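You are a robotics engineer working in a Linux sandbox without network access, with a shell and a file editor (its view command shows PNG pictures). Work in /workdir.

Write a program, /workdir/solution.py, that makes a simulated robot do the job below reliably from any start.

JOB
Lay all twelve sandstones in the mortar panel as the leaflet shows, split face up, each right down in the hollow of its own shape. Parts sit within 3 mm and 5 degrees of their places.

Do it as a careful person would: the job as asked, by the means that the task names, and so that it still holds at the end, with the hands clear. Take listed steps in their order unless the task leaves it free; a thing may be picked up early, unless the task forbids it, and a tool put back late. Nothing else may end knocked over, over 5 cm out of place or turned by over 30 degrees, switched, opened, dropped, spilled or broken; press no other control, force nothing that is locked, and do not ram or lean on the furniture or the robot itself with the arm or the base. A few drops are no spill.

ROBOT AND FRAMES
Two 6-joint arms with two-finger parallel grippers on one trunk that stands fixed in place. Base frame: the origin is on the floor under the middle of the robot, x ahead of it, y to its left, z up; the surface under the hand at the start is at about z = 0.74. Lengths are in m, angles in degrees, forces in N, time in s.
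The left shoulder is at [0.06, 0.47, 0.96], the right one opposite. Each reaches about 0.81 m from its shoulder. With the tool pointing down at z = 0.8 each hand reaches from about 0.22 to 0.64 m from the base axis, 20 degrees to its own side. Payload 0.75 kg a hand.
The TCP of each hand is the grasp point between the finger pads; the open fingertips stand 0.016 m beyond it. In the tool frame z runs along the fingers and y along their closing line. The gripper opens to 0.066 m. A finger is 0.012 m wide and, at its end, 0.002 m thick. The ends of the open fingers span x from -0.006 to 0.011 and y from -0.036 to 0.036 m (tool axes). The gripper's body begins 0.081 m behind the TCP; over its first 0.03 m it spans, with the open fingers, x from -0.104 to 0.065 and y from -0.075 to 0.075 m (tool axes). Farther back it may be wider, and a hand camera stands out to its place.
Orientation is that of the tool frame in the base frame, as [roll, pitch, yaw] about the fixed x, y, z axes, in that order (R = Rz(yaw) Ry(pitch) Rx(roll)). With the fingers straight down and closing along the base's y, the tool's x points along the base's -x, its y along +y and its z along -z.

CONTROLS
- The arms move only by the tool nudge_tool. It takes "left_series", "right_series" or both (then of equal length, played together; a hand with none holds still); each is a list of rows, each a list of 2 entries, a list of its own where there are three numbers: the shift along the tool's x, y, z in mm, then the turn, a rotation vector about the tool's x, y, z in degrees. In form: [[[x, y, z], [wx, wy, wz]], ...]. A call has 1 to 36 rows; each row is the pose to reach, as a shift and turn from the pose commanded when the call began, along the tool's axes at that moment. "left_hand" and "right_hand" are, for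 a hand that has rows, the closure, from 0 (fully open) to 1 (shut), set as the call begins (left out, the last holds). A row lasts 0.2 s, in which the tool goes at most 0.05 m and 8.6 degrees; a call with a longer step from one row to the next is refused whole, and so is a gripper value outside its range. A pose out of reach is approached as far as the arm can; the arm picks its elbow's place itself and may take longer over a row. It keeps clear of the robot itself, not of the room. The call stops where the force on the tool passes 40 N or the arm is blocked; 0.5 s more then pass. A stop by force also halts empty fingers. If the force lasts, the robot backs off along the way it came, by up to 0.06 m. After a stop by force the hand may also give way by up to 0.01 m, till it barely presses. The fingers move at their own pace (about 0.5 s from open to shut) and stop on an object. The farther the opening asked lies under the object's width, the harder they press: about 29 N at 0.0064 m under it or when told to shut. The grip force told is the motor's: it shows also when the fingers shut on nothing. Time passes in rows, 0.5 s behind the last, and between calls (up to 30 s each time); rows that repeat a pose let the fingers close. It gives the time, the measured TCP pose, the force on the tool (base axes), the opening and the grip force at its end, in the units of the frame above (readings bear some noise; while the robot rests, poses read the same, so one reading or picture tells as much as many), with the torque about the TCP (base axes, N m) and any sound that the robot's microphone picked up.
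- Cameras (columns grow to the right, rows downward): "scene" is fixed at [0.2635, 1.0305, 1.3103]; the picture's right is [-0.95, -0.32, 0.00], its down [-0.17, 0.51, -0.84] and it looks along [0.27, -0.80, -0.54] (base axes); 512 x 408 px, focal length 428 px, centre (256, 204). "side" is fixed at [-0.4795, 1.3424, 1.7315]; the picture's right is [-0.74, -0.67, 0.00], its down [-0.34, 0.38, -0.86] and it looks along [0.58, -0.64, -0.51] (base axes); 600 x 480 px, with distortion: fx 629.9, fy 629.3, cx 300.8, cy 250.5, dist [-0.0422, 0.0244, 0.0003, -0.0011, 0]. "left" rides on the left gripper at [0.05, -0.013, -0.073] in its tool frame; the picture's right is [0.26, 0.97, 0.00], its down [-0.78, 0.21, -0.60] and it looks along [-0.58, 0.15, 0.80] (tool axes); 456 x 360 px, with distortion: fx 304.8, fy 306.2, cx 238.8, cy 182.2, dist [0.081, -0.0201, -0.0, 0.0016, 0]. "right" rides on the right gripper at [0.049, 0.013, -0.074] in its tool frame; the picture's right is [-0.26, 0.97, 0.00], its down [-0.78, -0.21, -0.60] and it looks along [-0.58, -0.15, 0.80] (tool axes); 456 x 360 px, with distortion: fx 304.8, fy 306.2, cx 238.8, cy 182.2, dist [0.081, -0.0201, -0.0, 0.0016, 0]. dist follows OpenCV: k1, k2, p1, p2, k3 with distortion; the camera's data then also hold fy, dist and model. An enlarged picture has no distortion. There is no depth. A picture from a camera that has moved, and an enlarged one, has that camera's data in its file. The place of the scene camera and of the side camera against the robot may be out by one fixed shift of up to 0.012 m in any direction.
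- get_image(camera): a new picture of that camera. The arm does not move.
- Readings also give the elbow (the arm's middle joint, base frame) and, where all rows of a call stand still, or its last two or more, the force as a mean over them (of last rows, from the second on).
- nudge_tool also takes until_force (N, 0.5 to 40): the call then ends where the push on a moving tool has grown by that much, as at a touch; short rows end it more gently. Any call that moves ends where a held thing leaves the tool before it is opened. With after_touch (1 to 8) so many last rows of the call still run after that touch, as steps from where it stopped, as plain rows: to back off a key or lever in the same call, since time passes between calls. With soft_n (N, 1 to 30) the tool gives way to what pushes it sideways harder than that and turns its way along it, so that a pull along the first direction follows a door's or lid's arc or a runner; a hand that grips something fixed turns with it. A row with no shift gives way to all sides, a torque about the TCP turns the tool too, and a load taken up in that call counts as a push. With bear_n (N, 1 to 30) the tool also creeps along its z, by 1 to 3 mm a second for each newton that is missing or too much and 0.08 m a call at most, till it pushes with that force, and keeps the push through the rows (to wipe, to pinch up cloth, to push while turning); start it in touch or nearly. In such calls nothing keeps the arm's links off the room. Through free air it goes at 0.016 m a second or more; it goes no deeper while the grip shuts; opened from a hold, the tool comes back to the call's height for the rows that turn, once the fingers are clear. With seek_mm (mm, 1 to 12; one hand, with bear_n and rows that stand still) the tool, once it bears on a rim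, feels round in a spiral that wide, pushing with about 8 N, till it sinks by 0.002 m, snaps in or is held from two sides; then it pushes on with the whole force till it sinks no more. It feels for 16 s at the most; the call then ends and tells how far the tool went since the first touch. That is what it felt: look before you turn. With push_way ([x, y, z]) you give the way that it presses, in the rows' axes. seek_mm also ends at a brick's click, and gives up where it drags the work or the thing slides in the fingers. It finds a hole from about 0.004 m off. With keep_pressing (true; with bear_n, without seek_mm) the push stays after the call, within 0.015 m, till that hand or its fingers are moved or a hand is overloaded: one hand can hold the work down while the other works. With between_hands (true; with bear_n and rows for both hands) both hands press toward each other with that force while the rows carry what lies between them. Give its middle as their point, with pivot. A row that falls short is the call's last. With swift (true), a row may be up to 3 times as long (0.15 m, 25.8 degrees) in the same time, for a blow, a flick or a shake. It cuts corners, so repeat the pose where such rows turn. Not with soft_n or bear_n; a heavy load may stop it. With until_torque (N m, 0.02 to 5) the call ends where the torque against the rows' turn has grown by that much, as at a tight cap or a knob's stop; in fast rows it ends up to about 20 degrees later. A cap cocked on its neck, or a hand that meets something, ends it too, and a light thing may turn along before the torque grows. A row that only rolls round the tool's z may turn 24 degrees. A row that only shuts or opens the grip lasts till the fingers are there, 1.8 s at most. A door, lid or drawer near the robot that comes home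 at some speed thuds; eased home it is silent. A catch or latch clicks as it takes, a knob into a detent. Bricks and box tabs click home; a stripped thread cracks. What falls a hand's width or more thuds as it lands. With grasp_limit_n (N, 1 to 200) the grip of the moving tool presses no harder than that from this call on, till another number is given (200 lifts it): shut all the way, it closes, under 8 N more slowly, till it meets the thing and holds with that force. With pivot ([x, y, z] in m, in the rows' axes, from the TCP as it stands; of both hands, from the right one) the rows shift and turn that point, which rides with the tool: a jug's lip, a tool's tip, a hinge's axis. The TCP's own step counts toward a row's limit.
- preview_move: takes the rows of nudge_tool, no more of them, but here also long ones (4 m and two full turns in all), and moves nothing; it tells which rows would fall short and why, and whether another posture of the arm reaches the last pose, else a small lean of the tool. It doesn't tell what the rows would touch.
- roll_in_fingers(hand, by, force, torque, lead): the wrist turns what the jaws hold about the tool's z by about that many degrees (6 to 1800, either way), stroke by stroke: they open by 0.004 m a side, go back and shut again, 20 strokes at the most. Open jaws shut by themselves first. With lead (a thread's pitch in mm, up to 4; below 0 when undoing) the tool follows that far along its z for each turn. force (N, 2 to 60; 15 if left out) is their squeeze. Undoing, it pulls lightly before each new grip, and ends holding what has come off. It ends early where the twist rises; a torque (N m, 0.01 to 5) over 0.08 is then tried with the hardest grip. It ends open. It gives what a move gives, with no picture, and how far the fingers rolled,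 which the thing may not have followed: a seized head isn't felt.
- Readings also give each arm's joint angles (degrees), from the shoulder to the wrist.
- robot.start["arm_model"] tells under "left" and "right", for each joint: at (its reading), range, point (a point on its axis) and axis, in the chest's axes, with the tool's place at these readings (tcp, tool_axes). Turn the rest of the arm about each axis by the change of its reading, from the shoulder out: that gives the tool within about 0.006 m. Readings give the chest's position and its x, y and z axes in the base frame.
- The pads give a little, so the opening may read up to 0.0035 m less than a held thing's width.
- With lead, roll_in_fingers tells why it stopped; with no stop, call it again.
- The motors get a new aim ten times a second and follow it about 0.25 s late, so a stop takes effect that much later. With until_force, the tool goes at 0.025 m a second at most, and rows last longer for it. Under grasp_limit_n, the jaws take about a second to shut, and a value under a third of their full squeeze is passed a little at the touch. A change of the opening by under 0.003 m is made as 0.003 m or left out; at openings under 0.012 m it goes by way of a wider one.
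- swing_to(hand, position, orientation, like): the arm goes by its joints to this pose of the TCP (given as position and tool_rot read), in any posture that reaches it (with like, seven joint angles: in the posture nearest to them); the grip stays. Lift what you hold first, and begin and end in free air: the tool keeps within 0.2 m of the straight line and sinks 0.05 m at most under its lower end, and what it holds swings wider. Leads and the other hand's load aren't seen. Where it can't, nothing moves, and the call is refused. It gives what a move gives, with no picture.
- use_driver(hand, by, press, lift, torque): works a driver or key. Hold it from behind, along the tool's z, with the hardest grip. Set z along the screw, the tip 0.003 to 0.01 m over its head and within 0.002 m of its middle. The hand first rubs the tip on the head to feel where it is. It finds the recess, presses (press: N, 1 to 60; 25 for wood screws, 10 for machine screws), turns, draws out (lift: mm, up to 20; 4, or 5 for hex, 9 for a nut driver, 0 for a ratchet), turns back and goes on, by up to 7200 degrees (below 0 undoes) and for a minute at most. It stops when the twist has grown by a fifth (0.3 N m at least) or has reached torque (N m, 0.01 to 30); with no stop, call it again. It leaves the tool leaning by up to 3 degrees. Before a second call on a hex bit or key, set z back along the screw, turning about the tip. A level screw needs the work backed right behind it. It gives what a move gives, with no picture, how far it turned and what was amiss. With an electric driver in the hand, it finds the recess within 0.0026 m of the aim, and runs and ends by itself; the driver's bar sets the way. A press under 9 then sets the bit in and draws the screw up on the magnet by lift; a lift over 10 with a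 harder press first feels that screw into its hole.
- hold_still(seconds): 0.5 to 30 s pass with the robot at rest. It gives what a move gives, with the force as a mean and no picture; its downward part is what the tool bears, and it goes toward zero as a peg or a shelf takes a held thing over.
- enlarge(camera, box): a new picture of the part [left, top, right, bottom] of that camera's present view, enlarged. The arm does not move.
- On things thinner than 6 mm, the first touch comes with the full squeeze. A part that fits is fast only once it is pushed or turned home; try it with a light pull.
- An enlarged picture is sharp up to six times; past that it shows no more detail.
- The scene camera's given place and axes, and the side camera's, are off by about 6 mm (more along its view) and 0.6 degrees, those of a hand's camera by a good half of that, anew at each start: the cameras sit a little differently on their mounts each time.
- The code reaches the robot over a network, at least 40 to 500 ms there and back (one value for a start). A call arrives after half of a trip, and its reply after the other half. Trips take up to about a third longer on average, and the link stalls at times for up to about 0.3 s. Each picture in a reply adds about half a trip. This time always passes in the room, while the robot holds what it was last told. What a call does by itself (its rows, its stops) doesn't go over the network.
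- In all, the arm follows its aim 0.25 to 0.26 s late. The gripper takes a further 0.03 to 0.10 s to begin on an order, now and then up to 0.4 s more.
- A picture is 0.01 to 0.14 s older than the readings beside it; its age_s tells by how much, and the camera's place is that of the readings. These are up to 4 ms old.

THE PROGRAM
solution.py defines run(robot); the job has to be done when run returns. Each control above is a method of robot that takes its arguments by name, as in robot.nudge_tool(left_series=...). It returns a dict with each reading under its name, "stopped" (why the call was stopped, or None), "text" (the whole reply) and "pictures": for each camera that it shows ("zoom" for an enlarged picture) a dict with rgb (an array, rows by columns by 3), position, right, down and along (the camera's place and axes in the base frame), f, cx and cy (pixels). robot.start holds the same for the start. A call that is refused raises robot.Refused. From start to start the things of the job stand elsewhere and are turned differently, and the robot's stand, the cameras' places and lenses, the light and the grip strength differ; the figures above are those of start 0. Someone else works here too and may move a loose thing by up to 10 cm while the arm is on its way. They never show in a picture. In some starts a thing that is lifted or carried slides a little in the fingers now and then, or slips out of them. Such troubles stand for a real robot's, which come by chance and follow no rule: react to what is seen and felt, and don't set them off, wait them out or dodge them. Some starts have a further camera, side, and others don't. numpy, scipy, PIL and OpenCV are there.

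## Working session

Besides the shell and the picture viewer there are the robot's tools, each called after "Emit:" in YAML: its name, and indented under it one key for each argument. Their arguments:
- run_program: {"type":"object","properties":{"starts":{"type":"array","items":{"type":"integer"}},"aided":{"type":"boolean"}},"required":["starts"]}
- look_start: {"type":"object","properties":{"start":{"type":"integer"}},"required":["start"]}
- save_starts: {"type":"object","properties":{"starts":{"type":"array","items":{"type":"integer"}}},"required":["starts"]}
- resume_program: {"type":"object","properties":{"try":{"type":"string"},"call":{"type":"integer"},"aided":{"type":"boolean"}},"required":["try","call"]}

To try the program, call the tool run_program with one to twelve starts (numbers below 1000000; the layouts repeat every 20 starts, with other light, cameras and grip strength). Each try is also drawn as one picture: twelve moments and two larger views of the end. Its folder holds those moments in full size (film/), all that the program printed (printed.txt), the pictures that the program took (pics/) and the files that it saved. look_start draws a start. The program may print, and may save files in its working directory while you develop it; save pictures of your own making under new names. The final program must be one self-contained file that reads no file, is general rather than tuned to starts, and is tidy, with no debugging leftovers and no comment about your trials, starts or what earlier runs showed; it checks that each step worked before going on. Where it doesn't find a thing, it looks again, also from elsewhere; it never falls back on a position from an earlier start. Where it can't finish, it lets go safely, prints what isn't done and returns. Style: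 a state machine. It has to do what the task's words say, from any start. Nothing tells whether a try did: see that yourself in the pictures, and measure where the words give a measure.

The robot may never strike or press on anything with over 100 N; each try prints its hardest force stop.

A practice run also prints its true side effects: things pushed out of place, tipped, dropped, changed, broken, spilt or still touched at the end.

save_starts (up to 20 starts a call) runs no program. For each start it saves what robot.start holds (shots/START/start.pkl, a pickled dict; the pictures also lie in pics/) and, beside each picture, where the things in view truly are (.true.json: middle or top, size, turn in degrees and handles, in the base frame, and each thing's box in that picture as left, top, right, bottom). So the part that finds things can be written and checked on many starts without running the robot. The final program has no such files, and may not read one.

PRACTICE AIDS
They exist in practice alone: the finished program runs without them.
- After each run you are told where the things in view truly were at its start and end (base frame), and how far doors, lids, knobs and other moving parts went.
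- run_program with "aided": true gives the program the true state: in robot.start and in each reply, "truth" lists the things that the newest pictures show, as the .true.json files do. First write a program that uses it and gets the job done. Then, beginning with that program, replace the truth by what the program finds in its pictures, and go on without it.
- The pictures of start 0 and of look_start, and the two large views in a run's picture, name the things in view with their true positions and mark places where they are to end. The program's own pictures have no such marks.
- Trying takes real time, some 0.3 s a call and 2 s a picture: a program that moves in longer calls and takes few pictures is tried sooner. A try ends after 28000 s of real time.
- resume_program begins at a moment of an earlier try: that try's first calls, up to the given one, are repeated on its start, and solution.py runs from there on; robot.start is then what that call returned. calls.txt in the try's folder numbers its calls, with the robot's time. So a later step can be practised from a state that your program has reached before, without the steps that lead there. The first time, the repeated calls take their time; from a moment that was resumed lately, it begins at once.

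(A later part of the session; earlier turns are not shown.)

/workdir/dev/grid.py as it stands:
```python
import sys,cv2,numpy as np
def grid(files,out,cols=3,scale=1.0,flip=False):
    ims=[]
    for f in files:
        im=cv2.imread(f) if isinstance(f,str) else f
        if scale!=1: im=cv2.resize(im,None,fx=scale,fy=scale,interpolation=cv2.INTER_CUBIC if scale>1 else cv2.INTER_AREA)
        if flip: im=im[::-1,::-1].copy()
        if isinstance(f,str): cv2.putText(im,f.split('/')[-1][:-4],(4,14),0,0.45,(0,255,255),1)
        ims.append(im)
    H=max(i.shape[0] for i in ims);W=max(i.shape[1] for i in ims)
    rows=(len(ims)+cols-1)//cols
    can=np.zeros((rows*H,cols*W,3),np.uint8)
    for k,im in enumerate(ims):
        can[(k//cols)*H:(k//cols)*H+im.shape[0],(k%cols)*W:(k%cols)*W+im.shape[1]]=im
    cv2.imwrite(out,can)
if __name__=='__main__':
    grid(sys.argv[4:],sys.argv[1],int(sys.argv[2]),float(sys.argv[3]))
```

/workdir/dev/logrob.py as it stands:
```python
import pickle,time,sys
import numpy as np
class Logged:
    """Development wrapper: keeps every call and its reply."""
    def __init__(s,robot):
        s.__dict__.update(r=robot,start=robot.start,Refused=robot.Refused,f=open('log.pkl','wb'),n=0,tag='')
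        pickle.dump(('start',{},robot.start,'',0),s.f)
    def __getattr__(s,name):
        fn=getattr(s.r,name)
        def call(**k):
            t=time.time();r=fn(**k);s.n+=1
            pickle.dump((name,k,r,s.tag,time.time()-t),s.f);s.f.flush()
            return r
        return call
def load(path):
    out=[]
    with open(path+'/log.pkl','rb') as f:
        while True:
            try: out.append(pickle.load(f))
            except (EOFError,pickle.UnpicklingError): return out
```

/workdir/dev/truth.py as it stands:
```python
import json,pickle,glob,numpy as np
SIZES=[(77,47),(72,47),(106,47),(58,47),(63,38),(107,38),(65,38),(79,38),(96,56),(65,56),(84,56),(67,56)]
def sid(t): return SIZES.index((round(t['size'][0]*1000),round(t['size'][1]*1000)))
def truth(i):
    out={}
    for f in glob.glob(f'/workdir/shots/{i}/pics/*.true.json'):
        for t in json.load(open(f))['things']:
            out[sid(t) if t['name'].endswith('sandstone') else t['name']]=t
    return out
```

Emit:
run_program:
  starts: [0,2]

```text
start 0: the program ran to its end; ended at 2691 s after 1306 calls; force stops 0; side effects: none; picture: runs/010_start0/film.png
truly, at the start (base frame, m): mortar panel middle [0.483, 0.192, 0.753], turned -30.0 degrees; orange sandstone middle [0.383, -0.211, 0.764], turned -63.0 degrees; cream sandstone middle [0.551, 0.622, 0.764], turned -144.0 degrees; brown sandstone middle [0.667, -0.212, 0.764], turned -130.0 degrees; yellow sandstone middle [0.675, 0.617, 0.764], turned 54.0 degrees; beige sandstone middle [0.563, -0.271, 0.764], turned -91.0 degrees; red sandstone middle [0.517, -0.083, 0.765], turned -93.0 degrees; yellow sandstone middle [0.395, 0.615, 0.764], turned -48.0 degrees; cream sandstone middle [0.663, 0.509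, 0.764], turned 128.0 degrees; brown sandstone middle [0.636, -0.114, 0.765], turned 166.0 degrees; yellow sandstone middle [0.445, 0.427, 0.764], turned -107.0 degrees; beige sandstone middle [0.557, 0.513, 0.764], turned -2.0 degrees; orange sandstone middle [0.382, -0.091, 0.765], turned 14.0 degrees; second stone board middle [0.518, -0.145, 0.746], turned -90.0 degrees; teal t-shirt middle [0.445, -0.448, 0.762], its own corners (two of the hem, then the upper outer ends) [[0.468, -0.499, 0.743], [0.439, -0.444, 0.742], [0.507, -0.416, 0.741], [0.33, -0.492, 0.741]], the middle of its top edge [0.41, -0.403, 0.742], 22% lying open
truly, at the end (base frame, m): mortar panel middle [0.483, 0.192, 0.753], turned -30.0 degrees; orange sandstone middle [0.362, 0.2, 0.765], turned -31.0 degrees; cream sandstone middle [0.43, 0.161, 0.765], turned -30.0 degrees; brown sandstone middle [0.495, 0.122, 0.766], turned -31.0 degrees; yellow sandstone middle [0.561, 0.084, 0.765], turned -30.0 degrees; beige sandstone middle [0.379, 0.257, 0.765], turned -30.0 degrees; red sandstone middle [0.45, 0.217, 0.766], turned -30.0 degrees; yellow sandstone middle [0.526, 0.173, 0.765], turned -31.0 degrees; cream sandstone middle [0.585, 0.137, 0.765], turned -30.0 degrees; brown sandstone middle [0.411, 0.303, 0.766], turned -31.0 degrees; yellow sandstone middle [0.478, 0.262, 0.765], turned -30.0 degrees; beige sandstone middle [0.552, 0.22, 0.765], turned -30.0 degrees; orange sandstone middle [0.623, 0.178, 0.766], turned -31.0 degrees; teal t-shirt middle [0.445, -0.448, 0.762], its own corners (two of the hem, then the upper outer ends) [[0.468, -0.499, 0.743], [0.439, -0.444, 0.742], [0.507, -0.416, 0.741], [0.33, -0.492, 0.741]], the middle of its top edge [0.41, -0.403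, 0.742], 22% lying open; first stone board middle [0.53, 0.515, 0.746], turned -90.0 degrees
Not laid: beige stone (row 2, place 1)

start 2: the program ran to its end; ended at 2284 s after 1049 calls; force stops 0; side effects: none; picture: runs/010_start2/film.png
truly, at the start (base frame, m): mortar panel middle [0.5, 0.18, 0.753], turned -90.0 degrees; orange sandstone middle [0.392, -0.276, 0.764], turned -149.0 degrees; cream sandstone middle [0.519, 0.637, 0.764], turned 167.0 degrees; brown sandstone middle [0.616, -0.181, 0.765], turned 9.0 degrees; yellow sandstone middle [0.623, 0.597, 0.764], turned -95.0 degrees; beige sandstone middle [0.506, -0.247, 0.764], turned -171.0 degrees; red sandstone middle [0.511, -0.075, 0.765], turned -101.0 degrees; yellow sandstone middle [0.34, 0.572, 0.752], turned 137.0 degrees; cream sandstone middle [0.624, 0.472, 0.764], turned 85.0 degrees; brown sandstone middle [0.605, -0.086, 0.765], turned 60.0 degrees; yellow sandstone middle [0.355, 0.476, 0.758], turned 23.0 degrees; beige sandstone middle [0.532, 0.472, 0.764], turned 92.0 degrees; orange sandstone middle [0.417, -0.132, 0.765], turned 177.0 degrees; second stone board middle [0.53, -0.155, 0.746], turned -90.0 degrees; teal t-shirt middle [0.445, -0.448, 0.762], its own corners (two of the hem, then the upper outer ends) [[0.469, -0.498, 0.743], [0.439, -0.444, 0.742], [0.507, -0.415, 0.741], [0.33, -0.492, 0.741]], the middle of its top edge [0.41, -0.402, 0.742], 22% lying open
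truly, at the end (base frame, m): mortar panel middle [0.5, 0.18, 0.753], turned -90.0 degrees; orange sandstone middle [0.446, 0.287, 0.765], turned -90.0 degrees; cream sandstone middle [0.445, 0.211, 0.765], turned -90.0 degrees; brown sandstone middle [0.446, 0.134, 0.766], turned -90.0 degrees; yellow sandstone middle [0.446, 0.056, 0.765], turned -90.0 degrees; beige sandstone middle [0.506, 0.304, 0.765], turned -90.0 degrees; red sandstone middle [0.506, 0.218, 0.766], turned -90.0 degrees; yellow sandstone middle [0.505, 0.133, 0.765], turned -90.0 degrees; cream sandstone middle [0.503, 0.063, 0.765], turned -90.0 degrees; brown sandstone middle [0.56, 0.296, 0.766], turned -90.0 degrees; yellow sandstone middle [0.56, 0.22, 0.765], turned -90.0 degrees; beige sandstone middle [0.558, 0.135, 0.765], turned -90.0 degrees; orange sandstone middle [0.558, 0.052, 0.766], turned -90.0 degrees; teal t-shirt middle [0.445, -0.448, 0.762], its own corners (two of the hem, then the upper outer ends) [[0.469, -0.498, 0.743], [0.439, -0.444, 0.742], [0.507, -0.415, 0.741], [0.33, -0.492, 0.741]], the middle of its top edge [0.41, -0.402, 0.742], 22% lying open; first stone board middle [0.532, 0.534, 0.746], turned -90.0 degrees; second stone board middle [0.53, -0.155, 0.746], turned -90.0 degrees
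All twelve stones are laid.
```

```bash
cd /workdir; grep -v '^     v' runs/010_start0/notes.txt | head -330
```

```text
-- start  left t=0
-- find_panel  left t=2
   panel search (0.5414224269372601, 633, array([0.5, 0.2, 0.8]))
-- calibrate  left t=5
   misfit [0.3 0.6 0.6 0.2 0.4 0.2 0.3 0.3 0.3 0.3 0.7 0.6 0.5 0.6 0.3 0.6 0.2 0.7]
    left 9 [ 3.7  0.5 13.4] [ 0.4 -0.1  0.2 -1.5 -1.2  0.2] [  0.1  -0.    0.   -0.    1.6 -11.6]
    right 9 [ 0.7  0.7 13.7] [ 0.8  0.3 -0.2 -2.4 -0.6  4.3] [-0.1 -0.2  0.  -3.8  0.7 -0. ]
   panel at [485.3 191.5 766. ] -30.51415139763871
-- survey  left t=80
   found 9 0.75 [552.6 622.9 751.8] yaw -144 tilt 0
   found 7 0.75 [663.9 510.3 752.3] yaw 129 tilt 0
   found 2 0.75 [560.6 512.9 753. ] yaw -2 tilt 2
   found 5 0.74 [520.6 -82.8 751.2] yaw -93 tilt 0
   found 0 0.70 [ 641.3 -114.7  750.6] yaw 166 tilt 3
   found 1 0.69 [447.  427.9 753.5] yaw -107 tilt 2
   found 3 0.67 [388.7 -91.4 750.4] yaw 14 tilt 0
   found 8 0.65 [ 385.  -207.6  751.4] yaw -64 tilt 0
   found 6 0.64 [683.5 600.8 751.5] yaw 53 tilt 0
   found 10 0.62 [ 666.2 -213.8  749.1] yaw -131 tilt 14
   found 4 0.61 [ 566.5 -267.8  750.9] yaw -90 tilt 4
-- choose  right t=146
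-- inspect 0 right t=146
   found 0 0.64 [ 638.7 -117.8  753. ] yaw 167 tilt 0
-- pick 0 right t=164
   grip right p40 a6 h17 cost 3.1 fetch 0.066 [ 40.4  66.2  41.3 -37.9  54.7  69.3]
   pre 0.85 0.81 50 col 1.0 [-0.4  0.5 -0.1 -0.3 -2.9 -2.1]
   down [-0.1  0.1  0.1  1.  -0.4  1.5] [-0.1, -0.5, 2.0]
   shut -0.6 [ 0.1 -0.1 -0.2  2.5  0.4 -0.4]
   hold 0.69 0.64 49 col 1.2 [-1.4 -1.1  0.9 -1.5 -0.4  4.2] open -0.6
-- carry 0 right t=184
   lay cost inf [ 63.1  -2.6 168.2   8.8  -0.6  14.6]
-- set_down 0 right t=184
   set down at (array([0.4, 0. , 0.7]), np.float64(180.0), np.float64(10.000000000000012))
   hold 0.72 0.70 49 col 1.0 [-0.3 -0.2 -0.1  0.1 -0.1  0.2] open -0.6
   put [ 0.1  0.3  0.4 -0.4 -2.3 -0.3]
-- pick 0 right t=203
   grip left p0 a0 h16 cost 0.0 lay 0.066 [-53.6  47.4  72.7   1.5  61.1 126.2]
   pre 0.89 0.85 40 col 2.4 [-0.1 -0.   0.2 -1.7  1.  -1.3]
   down [ 0.4  0.2  0.2 -1.5  3.3  2.2] [2.1, -2.6, -2.4]
   shut -0.6 [ 0.2  0.3  0.2 -2.1  2.3  2.8]
   hold 0.87 0.85 37 col 4.1 [-0.6 -0.6 -0.2  0.2 -0.2 -0.7] open -0.6
-- carry 0 left t=232
   lay cost 0.0 [ 0.6  0.6  0.2 -1.4 -0.6 18.4]
-- align 0 left t=246
   hold 0.77 0.76 35 col 2.4 [ 0.6  1.6  0.3 -1.3  0.5  2. ] open -0.6
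   panel 0.90 0.90 157 [ 0.   0.1  0.   0.3 -0.   0.5]
-- insert 0 left t=246
   over [-0.1 -0.1 -0.1  0.  -0.4 19.1]
   in [-0.  -0.   0.1 -1.   0.3  0. ] [-3.3, 0.2, 10.5]
-- check 0 left t=260
   panel 0.85 0.81 336 [-0.   0.1 -0.   1.1 -0.   0. ]
   panel 0.82 0.82 122 [-0.  -0.   0.   1.2  0.6 -0.1]
   seat 0 0.81 0.80 113 col 1.3 [-0.  -0.  -0.4 -1.4 -0.6  1.8]
-- choose 0 left t=268
-- inspect 1 left t=268
   found 1 0.82 [447.3 427.7 751.9] yaw -107 tilt 0
-- pick 1 left t=276
   grip left p0 a0 h16 cost 0.0 lay 0.066 [ -7.3  26.6 110.8   1.5  43.7  99.8]
   pre 0.87 0.84 40 col 1.3 [-0.  -0.2 -0.1 -1.2 -0.3  0.4]
   down [-0.1 -0.1 -0.1  0.8 -0.2  0.1] [0.8, 0.7, 1.9]
   shut -0.6 [ 0.   0.  -0.2  1.1 -0.4 -0.6]
   hold 0.87 0.86 33 col 2.8 [-0.1 -2.8 -0.1  1.8 -0.   0.2] open -0.6
-- carry 1 left t=290
   lay cost 0.0 [ 0.1  2.8  0.1 -0.2  1.6 15.5]
-- align 1 left t=298
   hold 0.73 0.67 30 col 1.7 [ 0.5  0.1 -0.2 -2.3  0.4  2.4] open -0.6
   panel 0.82 0.72 154 [-0.  -0.   0.  -1.2 -0.3  0.2]
-- insert 1 left t=298
   over [-0.1 -0.1  0.1 -0.7 -0.  17.1]
   in [ 0.  -0.1 -0.1  0.6 -0.5  2.4] [-5.7, 3.8, 9.4]
-- check 1 left t=314
   panel 0.86 0.81 350 [ 0.  -0.  -0.  -0.7 -0.5  0.2]
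   panel 0.84 0.83 177 [-0.1  0.1  0.1 -0.5  0.   0.2]
   seat 1 0.82 0.79 101 col 0.9 [ 1.3 -1.   0.3  1.6 -0.5  0.9]
-- choose 1 left t=323
-- inspect 2 left t=323
   found 2 0.85 [561.1 514.1 751.7] yaw -3 tilt 2
-- pick 2 left t=332
   grip left p0 a0 h16 cost 0.0 lay 0.066 [ 4.3 43.7 77.5  1.5 60.   7.2]
   pre 0.89 0.87 43 col 0.9 [ 0.1 -0.1  0.2  0.1 -0.6 -0.2]
   down [ 0.  -0.1 -0.1 -0.1  0.9  0.9] [-0.8, 0.0, 1.7]
   shut -0.4 [-0.1  0.2 -0.  -1.6  0.9 -0.4]
   hold 0.88 0.86 35 col 1.0 [ 0.3 -0.3 -0.1  1.6  0.3  1.4] open -0.4
-- carry 2 left t=344
   lay cost 0.0 [-0.3  0.3  0.1 -1.6 -1.4 14.9]
-- align 2 left t=353
   hold 0.79 0.76 34 col 2.3 [ 0.7  1.3  0.  -2.9  0.2  3.8] open -0.4
   panel 0.81 0.76 51 [ 0.  -0.1  0.  -0.6 -0.5  0.3]
-- set_down 2 left t=353
   set down at (array([0.4, 0. , 0.7]), np.float64(0.0), np.float64(10.000000000000012))
   hold 0.87 0.85 34 col 3.1 [ 0.2 -1.4  0.3  2.6 -0.  -3.1] open -0.4
   put [-0.1 -0.2  0.2  1.8 -0.8 -1. ]
-- pick 2 left t=371
   grip left p0 a0 h16 cost 0.0 lay 0.066 [-55.4  46.6  74.4   1.5  60.2 -55.4]
   pre 0.87 0.85 43 col 1.8 [ 0.1 -0.  -1.3 -0.5  0.1 -0.8]
   down [-0.2 -0.2  0.1  1.  -0.3  1. ] [-1.3, 0.6, 1.4]
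   shut -0.4 [-0.3 -0.1 -0.   1.  -0.4  0.8]
   hold 0.87 0.85 35 col 2.5 [ 0.8 -0.4 -0.1  0.6  0.4 -0. ] open -0.4
-- carry 2 left t=385
   lay cost 0.0 [-0.8  0.4  0.1  0.5 -1.3 16.6]
-- align 2 left t=394
   hold 0.85 0.85 34 col 1.5 [ 0.4  0.4  0.1 -1.6  0.4  1.9] open -0.4
   panel 0.82 0.75 59 [ 0.  -0.1 -0.  -0.6 -0.3  0.3]
-- insert 2 left t=394
   over [-0.2  0.   0.2 -0.6  0.7 17.4]
   in [ 0.2  0.1  0.6 -0.4  1.   1. ] [-3.3, 2.3, 3.3]
-- check 2 left t=409
   panel 0.85 0.82 220 [ 0.  -0.  -0.1 -0.2 -0.3  0.1]
   panel 0.84 0.81 144 [-0.   0.3 -0.   0.   0.   0.6]
   seat 2 0.80 0.73 138 col 1.0 [-0.1 -0.3 -0.2 -0.9 -0.6  2.1]
-- choose 2 left t=418
-- inspect 3 left t=418
   found 3 0.63 [387.9 -90.3 753.3] yaw 14 tilt 2
-- pick 3 right t=433
   grip right p0 a0 h11 cost 0.0 fetch 0.066 [48.3 42.9 79.2  2.4 58.3 30.9]
   pre 0.86 0.85 60 col 2.5 [-0.2 -0.6  0.5  1.2 -1.2 -1.6]
   down [-0.   0.1  0.  -0.3 -0.4 -1.8] [0.5, 1.5, -2.3]
   shut -0.6 [ 0.1  0.1  0.   0.1 -0.2 -1.4]
   hold 0.83 0.82 49 col 3.2 [-0.7 -1.  -0.2  0.6 -0.3 -0.7] open -0.6
-- carry 3 right t=451
   lay cost inf [ 0.7  1.   0.2 -0.7  1.2  9.9]
-- set_down 3 right t=451
   set down at (array([0.4, 0. , 0.7]), np.float64(29.999999999999993), np.float64(10.000000000000012))
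   hold 0.84 0.84 49 col 2.6 [-0.1 -0.3 -0.   0.1  0.   0.2] open -0.6
   put [-0.1 -0.5  0.4  2.3  0.4 -0.3]
-- pick 3 right t=467
   grip left p16 a0 h16 cost 0.4 lay 0.066 [-59.3  48.2  72.5  20.   61.6 -98.9]
   pre 0.83 0.78 45 col 3.1 [-0.1 -0.8 -0.  -1.3 -1.1 -1.4]
   down [-0.5  0.1  0.  -0.2 -0.9  1.6] [0.7, -1.2, 0.8]
   shut -0.6 [-0.4 -0.   0.3 -0.2 -0.4  1.4]
   hold 0.78 0.77 45 col 3.0 [ 0.8 -2.4  1.   0.3  0.7 -0.2] open -0.6
-- carry 3 left t=491
   lay cost 1.5 [ -1.  -13.6  -0.9   0.2   0.6  18.1]
-- align 3 left t=500
   hold 0.78 0.76 45 col 3.5 [-0.7  0.7 -0.1 -0.3 -0.4 -0.5] open -0.6
   panel 0.87 0.86 30 [-0.  -0.1  0.  -1.4 -0.3  0.3]
-- insert 3 left t=500
   over [ 0.1  0.3 -0.4 -1.4 -1.2 19.5]
   in [ 0.  -0.6  0.2  1.2  0.9 -1.8] [6.2, -3.7, 4.6]
-- check 3 left t=519
   panel 0.84 0.81 115 [-0.1 -0.   0.  -0.6 -0.1 -0. ]
   panel 0.85 0.82 193 [-0.2 -0.2  0.1 -0.7 -1.  -0.4]
   seat 3 0.81 0.79 100 col 1.5 [-0.1 -3.3  0.4  1.8  0.7  0.4]
-- choose 3 left t=528
-- inspect 4 left t=528
   found 4 0.72 [ 565.7 -267.1  752.1] yaw -91 tilt 3
-- pick 4 right t=546
   grip right p0 a0 h11 cost 0.0 fetch 0.066 [ 21.   51.1  63.3   2.4  66.1 108.8]
   pre 0.84 0.83 57 col 0.7 [-0.1 -0.1  0.4  3.   0.8 -2.3]
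   down [-0.3  0.1 -0.3  1.8 -0.4 -0.7] [-6.2, -2.1, 0.8]
   shut -0.6 [-0.3  0.1 -0.2  1.4 -0.5 -0.7]
   hold 0.82 0.82 46 col 1.4 [-0.1  0.1  0.1  1.5  0.   0. ] open -0.6
-- carry 4 right t=571
   lay cost inf [ 0.1 -0.1 -0.1  0.3  0.6 10.3]
-- set_down 4 right t=571
   set down at (array([0.4, 0. , 0.7]), np.float64(29.999999999999993), np.float64(10.000000000000012))
   hold 0.84 0.83 46 col 2.4 [ 0.  -0.  -0.   0.  -0.   0.2] open -0.6
   put [-0.1  0.   0.3  0.2  0.3 -1. ]
-- pick 4 right t=591
   grip left p0 a0 h16 cost 0.0 lay 0.066 [-53.1  48.3  70.9   1.5  62.  -83.2]
   pre 0.88 0.85 37 col 1.6 [-0.1  0.1 -0.6 -5.1 -1.5 -1.3]
   down [-0.2  0.  -0.4 -0.4 -0.5 -1.3] [-0.5, -0.9, 2.0]
   shut -0.6 [-0.1 -0.1 -0.5  0.  -0.1 -1.5]
   hold 0.81 0.79 28 col 2.6 [ 0.7 -7.5  1.5  3.1  0.8  2.9] open -0.6
-- carry 4 left t=617
   lay cost inf [-0.7  7.5 -1.5 -2.   0.1 11.7]
-- set_down 4 left t=617
   set down at (array([0.4, 0. , 0.7]), np.float64(0.0), np.float64(10.000000000000012))
   hold 0.83 0.80 29 col 2.8 [-0.   1.6 -0.7 -4.5 -0.3 -1.8] open -0.6
   put [ 0.2  0.  -0.2 -0.8  0.  -3.9]
-- pick 4 left t=633
   grip left p0 a0 h16 cost 0.0 lay 0.066 [-53.2  48.7  70.1   1.5  62.4 -52.9]
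   pre 0.86 0.83 47 col 2.1 [-0.1 -0.2 -0.3 -1.2 -0.4 -2.1]
   down [-0.4  0.   0.2  1.7 -1.   3.4] [0.3, -0.6, -3.0]
   shut -0.6 [-0.3 -0.2  0.1  3.  -0.8  5.3]
   hold 0.81 0.79 29 col 3.5 [ 0.6 -3.6 -0.3 -1.5  0.4  0.9] open -0.6
-- carry 4 left t=651
   lay cost 0.0 [-0.6  3.6  0.3  4.2  0.5 17.8]
-- align 4 left t=659
   hold 0.80 0.79 27 col 1.4 [ 0.  -1.9  0.  -1.2  0.4  2.3] open -0.6
   panel 0.83 0.82 143 [0.1 0.2 0.  1.4 0.8 0.2]
-- insert 4 left t=659
   over [-0.  -0.3  0.   0.1  0.2 19.3]
   in [-0.   0.4  0.1 -2.5  0.7  1.9] [-7.9, 4.3, 13.3]
-- check 4 left t=675
   panel 0.81 0.79 294 [ 0.1  0.2 -0.1  1.4  0.7  0.1]
   panel 0.79 0.76 140 [ 0.1 -0.  -0.   1.2  1.4 -0.1]
   seat 4 0.76 0.72 96 col 1.2 [-1.5  2.6  0.8 -1.9 -1.9  4.5]
-- inspect 4 left t=684
   panel 0.78 0.75 161 [ 0.2 -0.  -0.1 -0.1  0.2 -0.3]
   panel 0.81 0.77 317 [ 0.1  0.1 -0.  -0.1 -0.4  0.2]
   found 4 0.72 [375.6 258.5 758.4] yaw -30 tilt 3
-- pick 4 left t=690
   grip left p-16 a0 h16 cost 0.4 lay 0.046 [-33.6  33.9  97.2   0.4  66.   -3.3]
   pre 0.81 0.74 39 col 1.2 [-0.2 -0.3 -0.  -1.6  0.2  2.1]
   down [-0.1 -0.1  0.1  0.7  0.6  1. ] [-0.6, 0.9, 1.5]
   shut -0.8 [-0.1 -0.1  0.2  0.7  0.7  1. ]
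   hold 0.85 0.83 27 col 1.8 [ 0.7  1.6 -0.7  1.9 -2.   0.6] open -0.8
-- carry 4 left t=710
   lay cost 0.0 [-0.8 14.4  0.6 -1.7  2.9 16.7]
-- align 4 left t=714
   hold 0.82 0.82 27 col 1.6 [-1.1 -3.6  0.  -1.7  0.6  2.5] open -0.8
   panel 0.81 0.80 94 [-0.1  0.2  0.   0.2 -0.2  0.3]
-- insert 4 left t=714
   over [ 0.   0.4 -0.  -1.7 -0.6 17. ]
   in [-0.1  0.2 -0.2 -0.4 -0.2 11.1] [-11.0, 6.2, 29.8]
-- align 4 left t=729
   hold 0.84 0.81 27 col 1.6 [-0.6 -4.5  2.2  3.4 -0.2  3.5] open -0.6
   panel 0.80 0.80 79 [ 0.   0.1  0.   0.4 -0.2 -0.1]
-- set_down 4 left t=729
   set down at (array([0.3, 0.4, 0.7]), np.float64(-30.00000000000003), np.float64(10.000000000000012))
   hold 0.74 0.67 28 col 1.6 [-1.5  1.5 -0.8  3.1  0.5 -7.8] open -0.6
   set down at (array([0.3, 0.4, 0.7]), np.float64(-30.00000000000003), np.float64(0.0))
   hold 0.82 0.81 28 col 1.8 [-0.4 -2.3 -0.5  0.9  0.1 -1.6] open -0.6
   put [-0.1 -0.8 -0.   2.7  2.1 -0. ]
-- pick 4 left t=751
   grip left p-8 a0 h16 cost 0.1 lay 0.066 [-27.   18.8 130.7   2.2  39.6   2.6]
   pre 0.83 0.83 39 col 1.3 [-0.1  0.  -0.2 -3.   0.5 -1.2]
   down [ 0.1 -0.1  0.1 -0.8  0.1 -1.4] [-0.5, 0.4, 1.4]
   shut -0.6 [-0.1 -0.1  0.2 -1.  -0.5 -1.7]
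   hold 0.83 0.80 28 col 1.0 [-0.2 -1.1 -0.2  1.1 -0.1  0.6] open -0.6
-- carry 4 left t=766
   lay cost 0.0 [ 0.2  9.1  0.2 -1.7  0.7 13.9]
-- align 4 left t=772
   hold 0.83 0.81 27 col 1.7 [ 0.4 -6.9  0.5 -2.9 -0.2  5. ] open -0.6
   panel 0.80 0.77 100 [-0.1  0.1  0.   0.1 -0.4  0.4]
-- set_down 4 left t=772
   set down at (array([0.3, 0.4, 0.7]), np.float64(-30.00000000000003), np.float64(10.000000000000012))
   hold 0.75 0.74 28 col 2.0 [-1.2 -2.4  1.   6.6  0.5 -0. ] open -0.6
   set down at (array([0.3, 0.4, 0.8]), np.float64(29.999999999999996), np.float64(19.999999999999993))
   hold 0.83 0.80 29 col 2.1 [ 0.   8.8 -1.5 -4.7 -0.4 -5.2] open -0.6
   set down at (array([0.3, 0.4, 0.7]), np.float64(-30.00000000000003), np.float64(10.000000000000012))
   hold 0.79 0.73 30 col 1.3 [-0.4  0.9  0.  -0.1 -0.3 -0.4] open -0.6
   put [-0.1 -0.2 -0.2  1.1  0.3 -1.2]
-- pick 4 left t=808
   grip left p-8 a0 h16 cost 0.1 lay 0.066 [-27.3  18.6 131.2   2.2  39.4   2.4]
   pre 0.82 0.80 39 col 1.3 [-0.1 -0.  -0.7 -1.   0.  -0.9]
   down [ 0.1 -0.   0.2  0.1  1.5  0.1] [0.2, -0.6, 2.4]
   shut -0.6 [ 0.1  0.1  0.5 -0.3  1.9 -0.3]
   hold 0.84 0.81 30 col 1.2 [-1.5 -0.3 -0.2  0.7 -0.6  0.8] open -0.6
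-- carry 4 left t=827
   lay cost 0.0 [ 1.5  8.3  0.3 -0.5  0.9 15.3]
-- align 4 left t=834
   hold 0.77 0.74 27 col 1.5 [ 0.5 -4.2 -0.8 -1.2 -0.3  2.8] open -0.6
   panel 0.77 0.74 114 [ 0.   0.2  0.1  0.2 -0.3  0.3]
-- set_down 4 left t=834
   set down at (array([0.3, 0.4, 0.7]), np.float64(-30.00000000000003), np.float64(10.000000000000012))
   hold 0.83 0.79 29 col 1.1 [-0.6  4.6  0.3  0.7  0.2 -2.8] open -0.6
   set down at (array([0.3, 0.4, 0.7]), np.float64(-30.00000000000003), np.float64(0.0))
   hold 0.84 0.80 29 col 0.9 [-0.7 -0.2  0.6  0.2 -0.1 -0.3] open -0.6
   put [-0.  -0.2 -0.4  0.6  0.2 -0.2]
-- pick 4 left t=857
   grip left p-8 a0 h16 cost 0.1 lay 0.066 [-27.4  18.5 131.2   2.2  39.4   2.6]
   pre 0.83 0.83 39 col 1.2 [-0.1 -0.   0.2 -0.5 -0.7 -0.8]
   down [ 0.1  0.1 -0.1 -0.2 -1.7 -0.6] [0.3, 0.9, 1.7]
   shut -0.6 [-0.1 -0.  -0.1 -0.  -2.3 -0.8]
   hold 0.83 0.80 29 col 1.5 [-0.6 -1.4  0.1  0.8 -0.1  0.2] open -0.6
-- carry 4 left t=871
   lay cost 0.0 [ 0.6  9.4 -0.1 -0.6  0.7 15.2]
-- align 4 left t=878
   hold 0.72 0.65 28 col 2.1 [ 0.8  0.5  1.5 -3.6 -0.1  4.3] open -0.6
   panel 0.76 0.75 115 [ 0.1  0.2  0.1  0.1 -0.3  0.2]
-- set_down 4 left t=878
   set down at (array([0.3, 0.4, 0.7]), np.float64(-30.00000000000003), np.float64(10.000000000000012))
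   hold 0.82 0.79 29 col 1.5 [-0.7  2.5 -1.6  2.1 -0.1 -3.3] open -0.6
   put [-0.   0.  -0.6  0.7 -0.8 -0.8]
-- pick 4 left t=894
   grip left p-8 a0 h16 cost 0.1 lay 0.066 [-27.6  18.5 131.2   2.2  39.4   2.5]
   pre 0.82 0.81 39 col 1.1 [-0.1  0.   0.  -0.   0.9 -0.8]
   down [-0.1 -0.  -0.2  0.4  0.2 -0.4] [0.7, -1.5, 1.7]
   shut -0.6 [ 0.2 -0.1 -0.2  0.3  1.5 -0.3]
   hold 0.83 0.79 29 col 1.1 [-0.6 -1.3 -0.1  1.2 -0.3  0.1] open -0.6
-- carry 4 left t=907
   lay cost 0.0 [ 0.5  9.3  0.2 -0.4  0.8 15.5]
-- align 4 left t=914
   hold 0.83 0.80 29 col 1.6 [-0.2 -3.5  0.5 -1.9  0.3  2.3] open -0.6
   panel 0.77 0.75 117 [ 0.   0.1  0.1  0.1 -0.2  0.3]
-- insert 4 left t=914
   over [ 0.   0.  -0.  -0.3 -0.9 18.4]
   in [-0.1  0.   0.4 -0.1 -0.2  5.7] [-4.6, 1.2, 18.2]
-- align 4 left t=923
   hold 0.79 0.76 29 col 1.7 [-0.4 -6.9  0.7  1.9 -0.3  4.2] open -0.6
   panel 0.84 0.82 96 [-0.   0.2  0.   0.5 -0.1  0. ]
-- set_down 4 left t=923
   set down at (array([0.3, 0.1, 0.7]), np.float64(0.0), np.float64(19.999999999999993))
   hold 0.87 0.85 28 col 3.1 [-0.6 -1.2 -0.1  3.2 -0.5 -5.3] open -0.6
   set down at (array([0.3, 0.1, 0.7]), np.float64(0.0), np.float64(10.000000000000012))
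   hold 0.87 0.86 28 col 3.2 [-0.4 -1.2 -0.1  0.3 -0.1 -0.5] open -0.6
   put [-0.6 -0.7  0.3  3.7 -2.1  0.7]
-- pick 4 left t=948
   grip left p0 a0 h16 cost 0.0 lay 0.066 [-56.8  35.8  96.1   1.5  49.3 -56.8]
   pre 0.86 0.85 37 col 1.6 [-0.1  0.1 -0.5 -4.2  0.5 -1.5]
   down [-0.3 -0.  -0.1 -0.5 -1.3  0.6] [-0.2, -0.1, 2.2]
   shut -0.6 [-0.2 -0.  -0.  -0.6 -1.3  0.3]
   hold 0.83 0.83 46 col 3.1 [ 0.2 -0.6  0.4  1.1  0.2 -0.6] open -0.6
-- carry 4 left t=962
   lay cost 0.0 [-0.2  0.6 -0.4 -1.4  0.5 16.7]
-- align 4 left t=970
   hold 0.81 0.79 29 col 2.1 [-0.  -3.8 -0.2 -2.   0.1  2.3] open -0.6
   panel 0.80 0.73 167 [ 0.1  0.2  0.1 -0.4 -0.2  0.4]
-- insert 4 left t=970
   over [-0.   0.2  0.  -0.3  0.7 18.4]
   in [-0.1  0.2  0.2 -1.2  0.3  4.1] [-7.5, 3.7, 16.7]
-- check 4 left t=983
   panel 0.80 0.77 313 [ 0.1  0.1  0.1  0.  -0.3  0.4]
   panel 0.80 0.79 152 [ 0.2 -0.1  0.  -0.2  0.   0.2]
   seat 4 0.66 0.49 96 col 1.1 [ 1.2  1.9  1.9 -1.2 -1.2  8. ]
-- inspect 4 left t=991
   panel 0.80 0.79 163 [ 0.2 -0.  -0.  -0.1  0.4 -0.1]
   panel 0.80 0.77 326 [ 0.1  0.1  0.  -0.2 -0.1  0.4]
   found 4 0.74 [384.2 258.2 759.4] yaw -28 tilt 13
-- pick 4 left t=998
   grip left p-16 a0 h16 cost 0.4 lay 0.054 [-37.5  29.3 104.5   9.7  55.  -15.2]
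   pre 0.83 0.82 39 col 1.1 [-0.   0.   0.2  0.3 -0.9 -0. ]
   down [ 0.  -0.4 -0.1  0.8  0.5  0.4] [0.3, -0.7, 2.1]
   shut -0.2 [ 0.1  0.  -0.1 -0.7  0.7  0.1]
   hold 0.84 0.83 28 col 1.9 [-0.6 -0.3 -0.6  0.8 -0.2 -0.1] open -0.2
-- carry 4 left t=1015
   lay cost 0.0 [ 0.5 16.3  0.7  0.   0.7 16.8]
-- align 4 left t=1020
   hold 0.86 0.86 28 col 1.6 [-0.9 -0.   0.3  0.1 -0.3  0.4] open -0.2
   panel 0.79 0.79 96 [-0.1  0.2  0.   0.4 -0.3  0.1]
-- insert 4 left t=1020
   over [-0.3  0.2 -0.1 -0.6 -0.8 17.9]
   in [ 0.2  0.1 -0.4  0.2 -0.5  0.5] [-0.4, 1.0, 7.0]
-- check 4 left t=1034
   panel 0.82 0.79 280 [ 0.1  0.1  0.   0.2 -0.3  0.2]
   panel 0.79 0.78 140 [0.  0.  0.1 0.1 0.3 0.2]
   seat 4 0.71 0.62 96 col 1.1 [-1.5  4.7  1.1 -2.1 -2.6  3.9]
-- inspect 4 left t=1042
```

View /workdir/runs/010_start0/film.png

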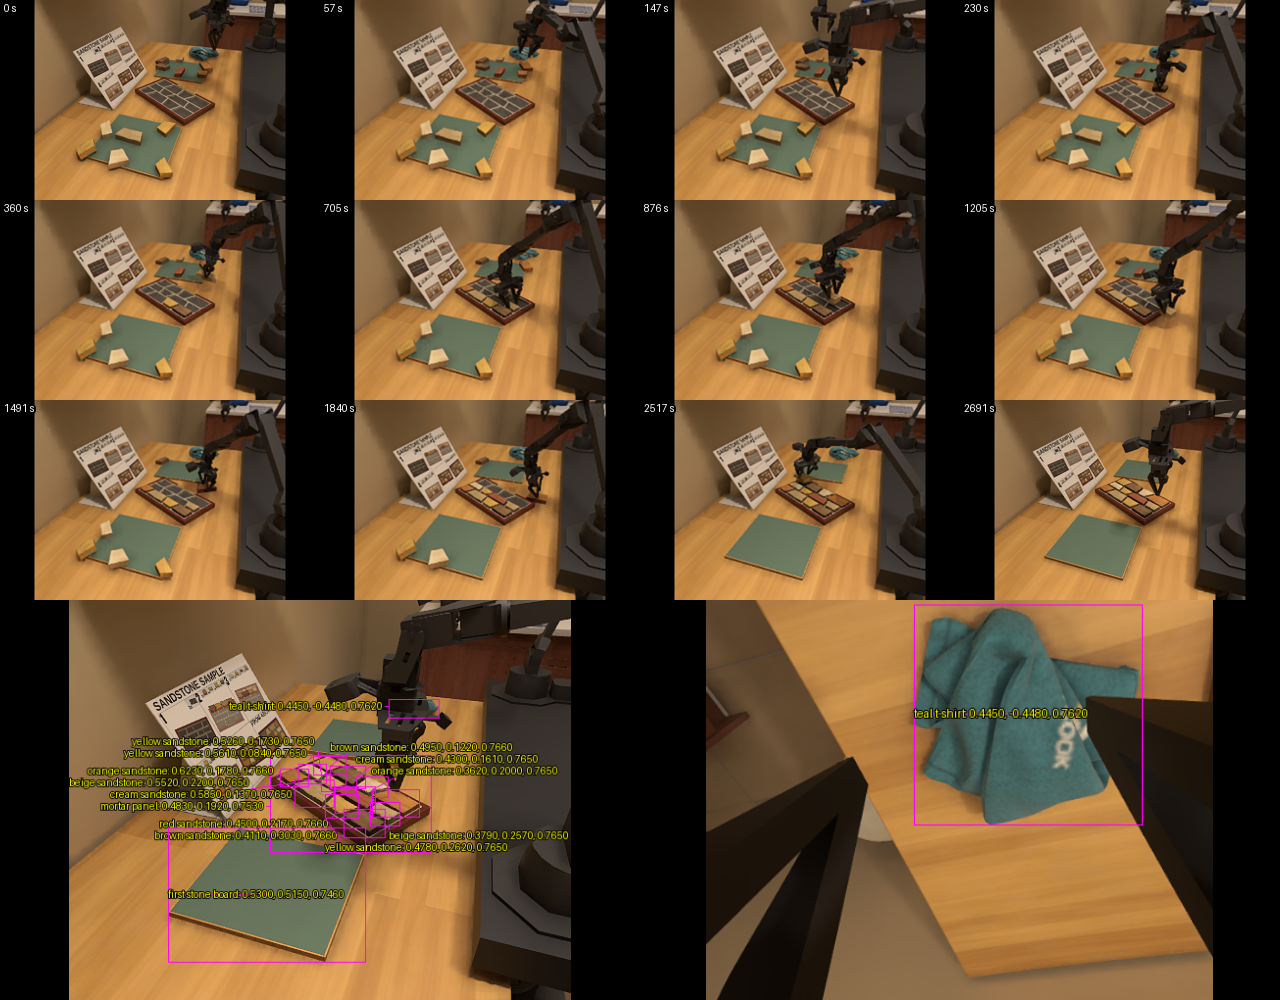

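```bash
cd /workdir; ls runs/010_start0/ runs/010_start0/dbg | head -120 | tr '\n' ' '; cat dev/lib.py; cat dev/mont.py; grep -n "align 4" -A4 runs/010_start0/notes.txt | head -30
```

```text
runs/010_start0/: calls.txt dbg film film.png notes.txt pics printed.txt solution.py views.pkl  runs/010_start0/dbg: 000_bare.jpg 001_found_v31.jpg 002_found_v30.jpg 003_pre_v32.jpg 004_hold_v33.jpg 005_hold_v34.jpg 006_pre_v35.jpg 007_hold_v36.jpg 008_hold_v37.jpg 009_panel_v37.jpg 010_panel_v38.jpg 011_panel_v39.jpg 012_seat_v38.jpg 013_seat_v39.jpg 014_found_v40.jpg 015_found_v41.jpg 016_pre_v42.jpg 017_hold_v43.jpg 018_hold_v44.jpg 019_panel_v44.jpg 020_panel_v45.jpg 021_panel_v46.jpg 022_seat_v45.jpg 023_seat_v46.jpg 024_found_v47.jpg 025_found_v48.jpg 026_pre_v49.jpg 027_hold_v50.jpg 028_hold_v51.jpg 029_panel_v51.jpg 030_hold_v52.jpg 031_pre_v53.jpg 032_hold_v54.jpg 033_hold_v55.jpg 034_panel_v55.jpg 035_panel_v56.jpg 036_panel_v57.jpg 037_seat_v56.jpg 038_seat_v57.jpg 039_found_v59.jpg 040_found_v58.jpg 041_pre_v60.jpg 042_hold_v61.jpg 043_hold_v62.jpg 044_pre_v63.jpg 045_hold_v64.jpg 046_hold_v65.jpg 047_panel_v65.jpg 048_panel_v66.jpg 049_panel_v67.jpg 050_seat_v66.jpg 051_seat_v67.jpg 052_found_v69.jpg 053_found_v68.jpg 054_pre_v70.jpg 055_hold_v71.jpg 056_hold_v72.jpg 057_pre_v73.jpg 058_hold_v74.jpg 059_hold_v75.jpg 060_pre_v76.jpg 061_hold_v77.jpg 062_hold_v78.jpg 063_panel_v78.jpg 064_panel_v79.jpg 065_panel_v80.jpg 066_seat_v79.jpg 067_seat_v80.jpg 068_panel_v81.jpg 069_panel_v82.jpg 070_found_v81.jpg 071_found_v82.jpg 072_pre_v83.jpg 073_hold_v84.jpg 074_hold_v85.jpg 075_panel_v85.jpg 076_hold_v86.jpg 077_panel_v86.jpg 078_hold_v87.jpg 079_hold_v88.jpg 080_pre_v89.jpg 081_hold_v90.jpg 082_hold_v91.jpg 083_panel_v91.jpg 084_hold_v92.jpg 085_hold_v93.jpg 086_hold_v94.jpg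 087_pre_v95.jpg 088_hold_v96.jpg 089_hold_v97.jpg 090_panel_v97.jpg 091_hold_v98.jpg 092_hold_v99.jpg 093_pre_v100.jpg 094_hold_v101.jpg 095_hold_v102.jpg 096_panel_v102.jpg 097_hold_v103.jpg 098_pre_v104.jpg 099_hold_v105.jpg 100_hold_v106.jpg 101_panel_v106.jpg 102_hold_v107.jpg 103_panel_v107.jpg 104_hold_v108.jpg 105_hold_v109.jpg 106_pre_v110.jpg 107_hold_v111.jpg import glob
for _f in sorted(glob.glob("/workdir/src/*.py"))+["/workdir/dev/dbg.py"]: exec(compile(open(_f).read(),_f,"exec"))
import sys; sys.path.insert(0,'/workdir/dev')
from logrob import load
from truth import truth,sid
from grid import grid
np.set_printoptions(suppress=True,linewidth=200,precision=2)
def told_tool(r,side): return pose(Rotation.from_euler('xyz',r[side+'_tool_rot'],degrees=True).as_matrix(),r[side+'_position'])
def drawfit(im,view,body,T,col=(0,255,0)):
    for u in view.project(apply(T,body.edges.points)):
        if abs(u).max()<1e4: cv2.circle(im,(int(u[0]*16),int(u[1]*16)),10,col,-1,cv2.LINE_AA,4)
    return im
def drawsupport(im,fit,k=0):
    o=0
    for i,s in enumerate(fit.searches):
        if i==k:
            for u,w in zip(s.view.project(apply(fit.pose,s.points)),fit.supports[o:o+s.count]):
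                cv2.circle(im,(int(u[0]*16),int(u[1]*16)),16,(0,int(255*min(1,w*1.3)),int(255*(1-w))),-1,cv2.LINE_AA,4)
        o+=s.count
    return im
import pickle
def keeps(d): return pickle.load(open(f'/workdir/runs/{d}/keep.pkl','rb'))
def mkview(d):
    v=View.__new__(View);v.rgb=d['rgb'];v.log=np.log(v.rgb.astype(np.float32)+12);v.f=d['f'];v.centre=d['centre'];v.camera=d['camera'];v.told=d['told'];v.clear=np.ones(v.rgb.shape[:2],np.uint8);v.d=d;return v
def bright(rgb,g=.7): return np.uint8(255*(rgb[...,::-1]/255.)**g).copy()
def mm(T): t=pose_twist(T);return np.r_[np.degrees(t[:3]),t[3:]*1000]
def label(im,t): cv2.putText(im,str(t),(4,14),0,0.5,(0,255,255),1);return im
import pickle,sys,numpy as np,cv2
def load(i): return pickle.load(open(f'/workdir/shots/{i}/start.pkl','rb'))
if __name__=='__main__':
  for g in range(0,20,4):
    rows=[]
    for i in range(g,g+4):
        s=load(i)
        ims=[]
        for c in ['scene','left','right']:
            im=s['pictures'][c]['rgb']
            can=np.zeros((408,512,3),np.uint8); h,w=im.shape[:2]; 
            if h>408 or w>512: 
                k=min(408/h,512/w); im=cv2.resize(im,None,fx=k,fy=k); h,w=im.shape[:2]
            can[:h,:w]=im
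            cv2.putText(can,f'{i} {c}',(5,20),0,0.6,(255,255,0),2)
            ims.append(can)
        rows.append(np.hstack(ims))
    cv2.imwrite(f'/workdir/view/m{g}.png',np.vstack(rows)[...,::-1])
257:-- align 4 left t=659
258-     v78 call 308
259-   hold 0.80 0.79 27 col 1.4 [ 0.  -1.9  0.  -1.2  0.4  2.3] open -0.6
260-   panel 0.83 0.82 143 [0.1 0.2 0.  1.4 0.8 0.2]
261--- insert 4 left t=659
--
286:-- align 4 left t=714
287-     v85 call 338
288-   hold 0.82 0.82 27 col 1.6 [-1.1 -3.6  0.  -1.7  0.6  2.5] open -0.8
289-   panel 0.81 0.80 94 [-0.1  0.2  0.   0.2 -0.2  0.3]
290--- insert 4 left t=714
--
293:-- align 4 left t=729
294-     v86 call 346
295-   hold 0.84 0.81 27 col 1.6 [-0.6 -4.5  2.2  3.4 -0.2  3.5] open -0.6
296-   panel 0.80 0.80 79 [ 0.   0.1  0.   0.4 -0.2 -0.1]
297--- set_down 4 left t=729
--
315:-- align 4 left t=772
316-     v91 call 371
317-   hold 0.83 0.81 27 col 1.7 [ 0.4 -6.9  0.5 -2.9 -0.2  5. ] open -0.6
318-   panel 0.80 0.77 100 [-0.1  0.1  0.   0.1 -0.4  0.4]
319--- set_down 4 left t=772
--
340:-- align 4 left t=834
341-     v97 call 403
342-   hold 0.77 0.74 27 col 1.5 [ 0.5 -4.2 -0.8 -1.2 -0.3  2.8] open -0.6
343-   panel 0.77 0.74 114 [ 0.   0.2  0.1  0.2 -0.3  0.3]
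344--- set_down 4 left t=834
--
```

```bash
cd /workdir; cat dev/grid.py; cat > dev/sh.py <<'E'
import sys,glob,cv2,numpy as np
# sh.py run n1 n2 ... : montage of dbg overlays by index
d=sys.argv[1]; ims=[]
for a in sys.argv[2:]:
    fs=sorted(glob.glob(f'/workdir/runs/{d}/dbg/{int(a):03d}_*')) if a.isdigit() else sorted(glob.glob(f'/workdir/runs/{d}/dbg/*_{a}.jpg'))
    for f in fs:
        im=cv2.imread(f); h,w=im.shape[:2]; k=640/w; im=cv2.resize(im,(640,int(h*k)),interpolation=cv2.INTER_AREA); c=np.zeros((506,640,3),np.uint8); c[:min(506,im.shape[0])]=im[:506]
        cv2.putText(c,f.split('/')[-1][:-4],(4,16),0,.55,(0,255,255),1); ims.append(c)
n=3 if len(ims)>4 else 2
while len(ims)%n: ims.append(np.zeros_like(ims[0]))
cv2.imwrite('/workdir/view/sh.jpg',np.vstack([np.hstack(ims[i:i+n]) for i in range(0,len(ims),n)]),[1,90])
E
python dev/sh.py 010_start0 81 82 84 65 66 67; ls -la runs/010_start0/views.pkl; ls runs/010_start0/pics | wc -l; du -sh runs/010_start0; df -h /workdir | tail -1
```

```text
import sys,cv2,numpy as np
def grid(files,out,cols=3,scale=1.0,flip=False):
    ims=[]
    for f in files:
        im=cv2.imread(f) if isinstance(f,str) else f
        if scale!=1: im=cv2.resize(im,None,fx=scale,fy=scale,interpolation=cv2.INTER_CUBIC if scale>1 else cv2.INTER_AREA)
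        if flip: im=im[::-1,::-1].copy()
        if isinstance(f,str): cv2.putText(im,f.split('/')[-1][:-4],(4,14),0,0.45,(0,255,255),1)
        ims.append(im)
    H=max(i.shape[0] for i in ims);W=max(i.shape[1] for i in ims)
    rows=(len(ims)+cols-1)//cols
    can=np.zeros((rows*H,cols*W,3),np.uint8)
    for k,im in enumerate(ims):
        can[(k//cols)*H:(k//cols)*H+im.shape[0],(k%cols)*W:(k%cols)*W+im.shape[1]]=im
    cv2.imwrite(out,can)
if __name__=='__main__':
    grid(sys.argv[4:],sys.argv[1],int(sys.argv[2]),float(sys.argv[3]))
-rw-r--r-- 1 agent agent 68424777 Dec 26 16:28 runs/010_start0/views.pkl
654
157M	runs/010_start0
/dev/vda        252G  2.9G   79G   4% /
```

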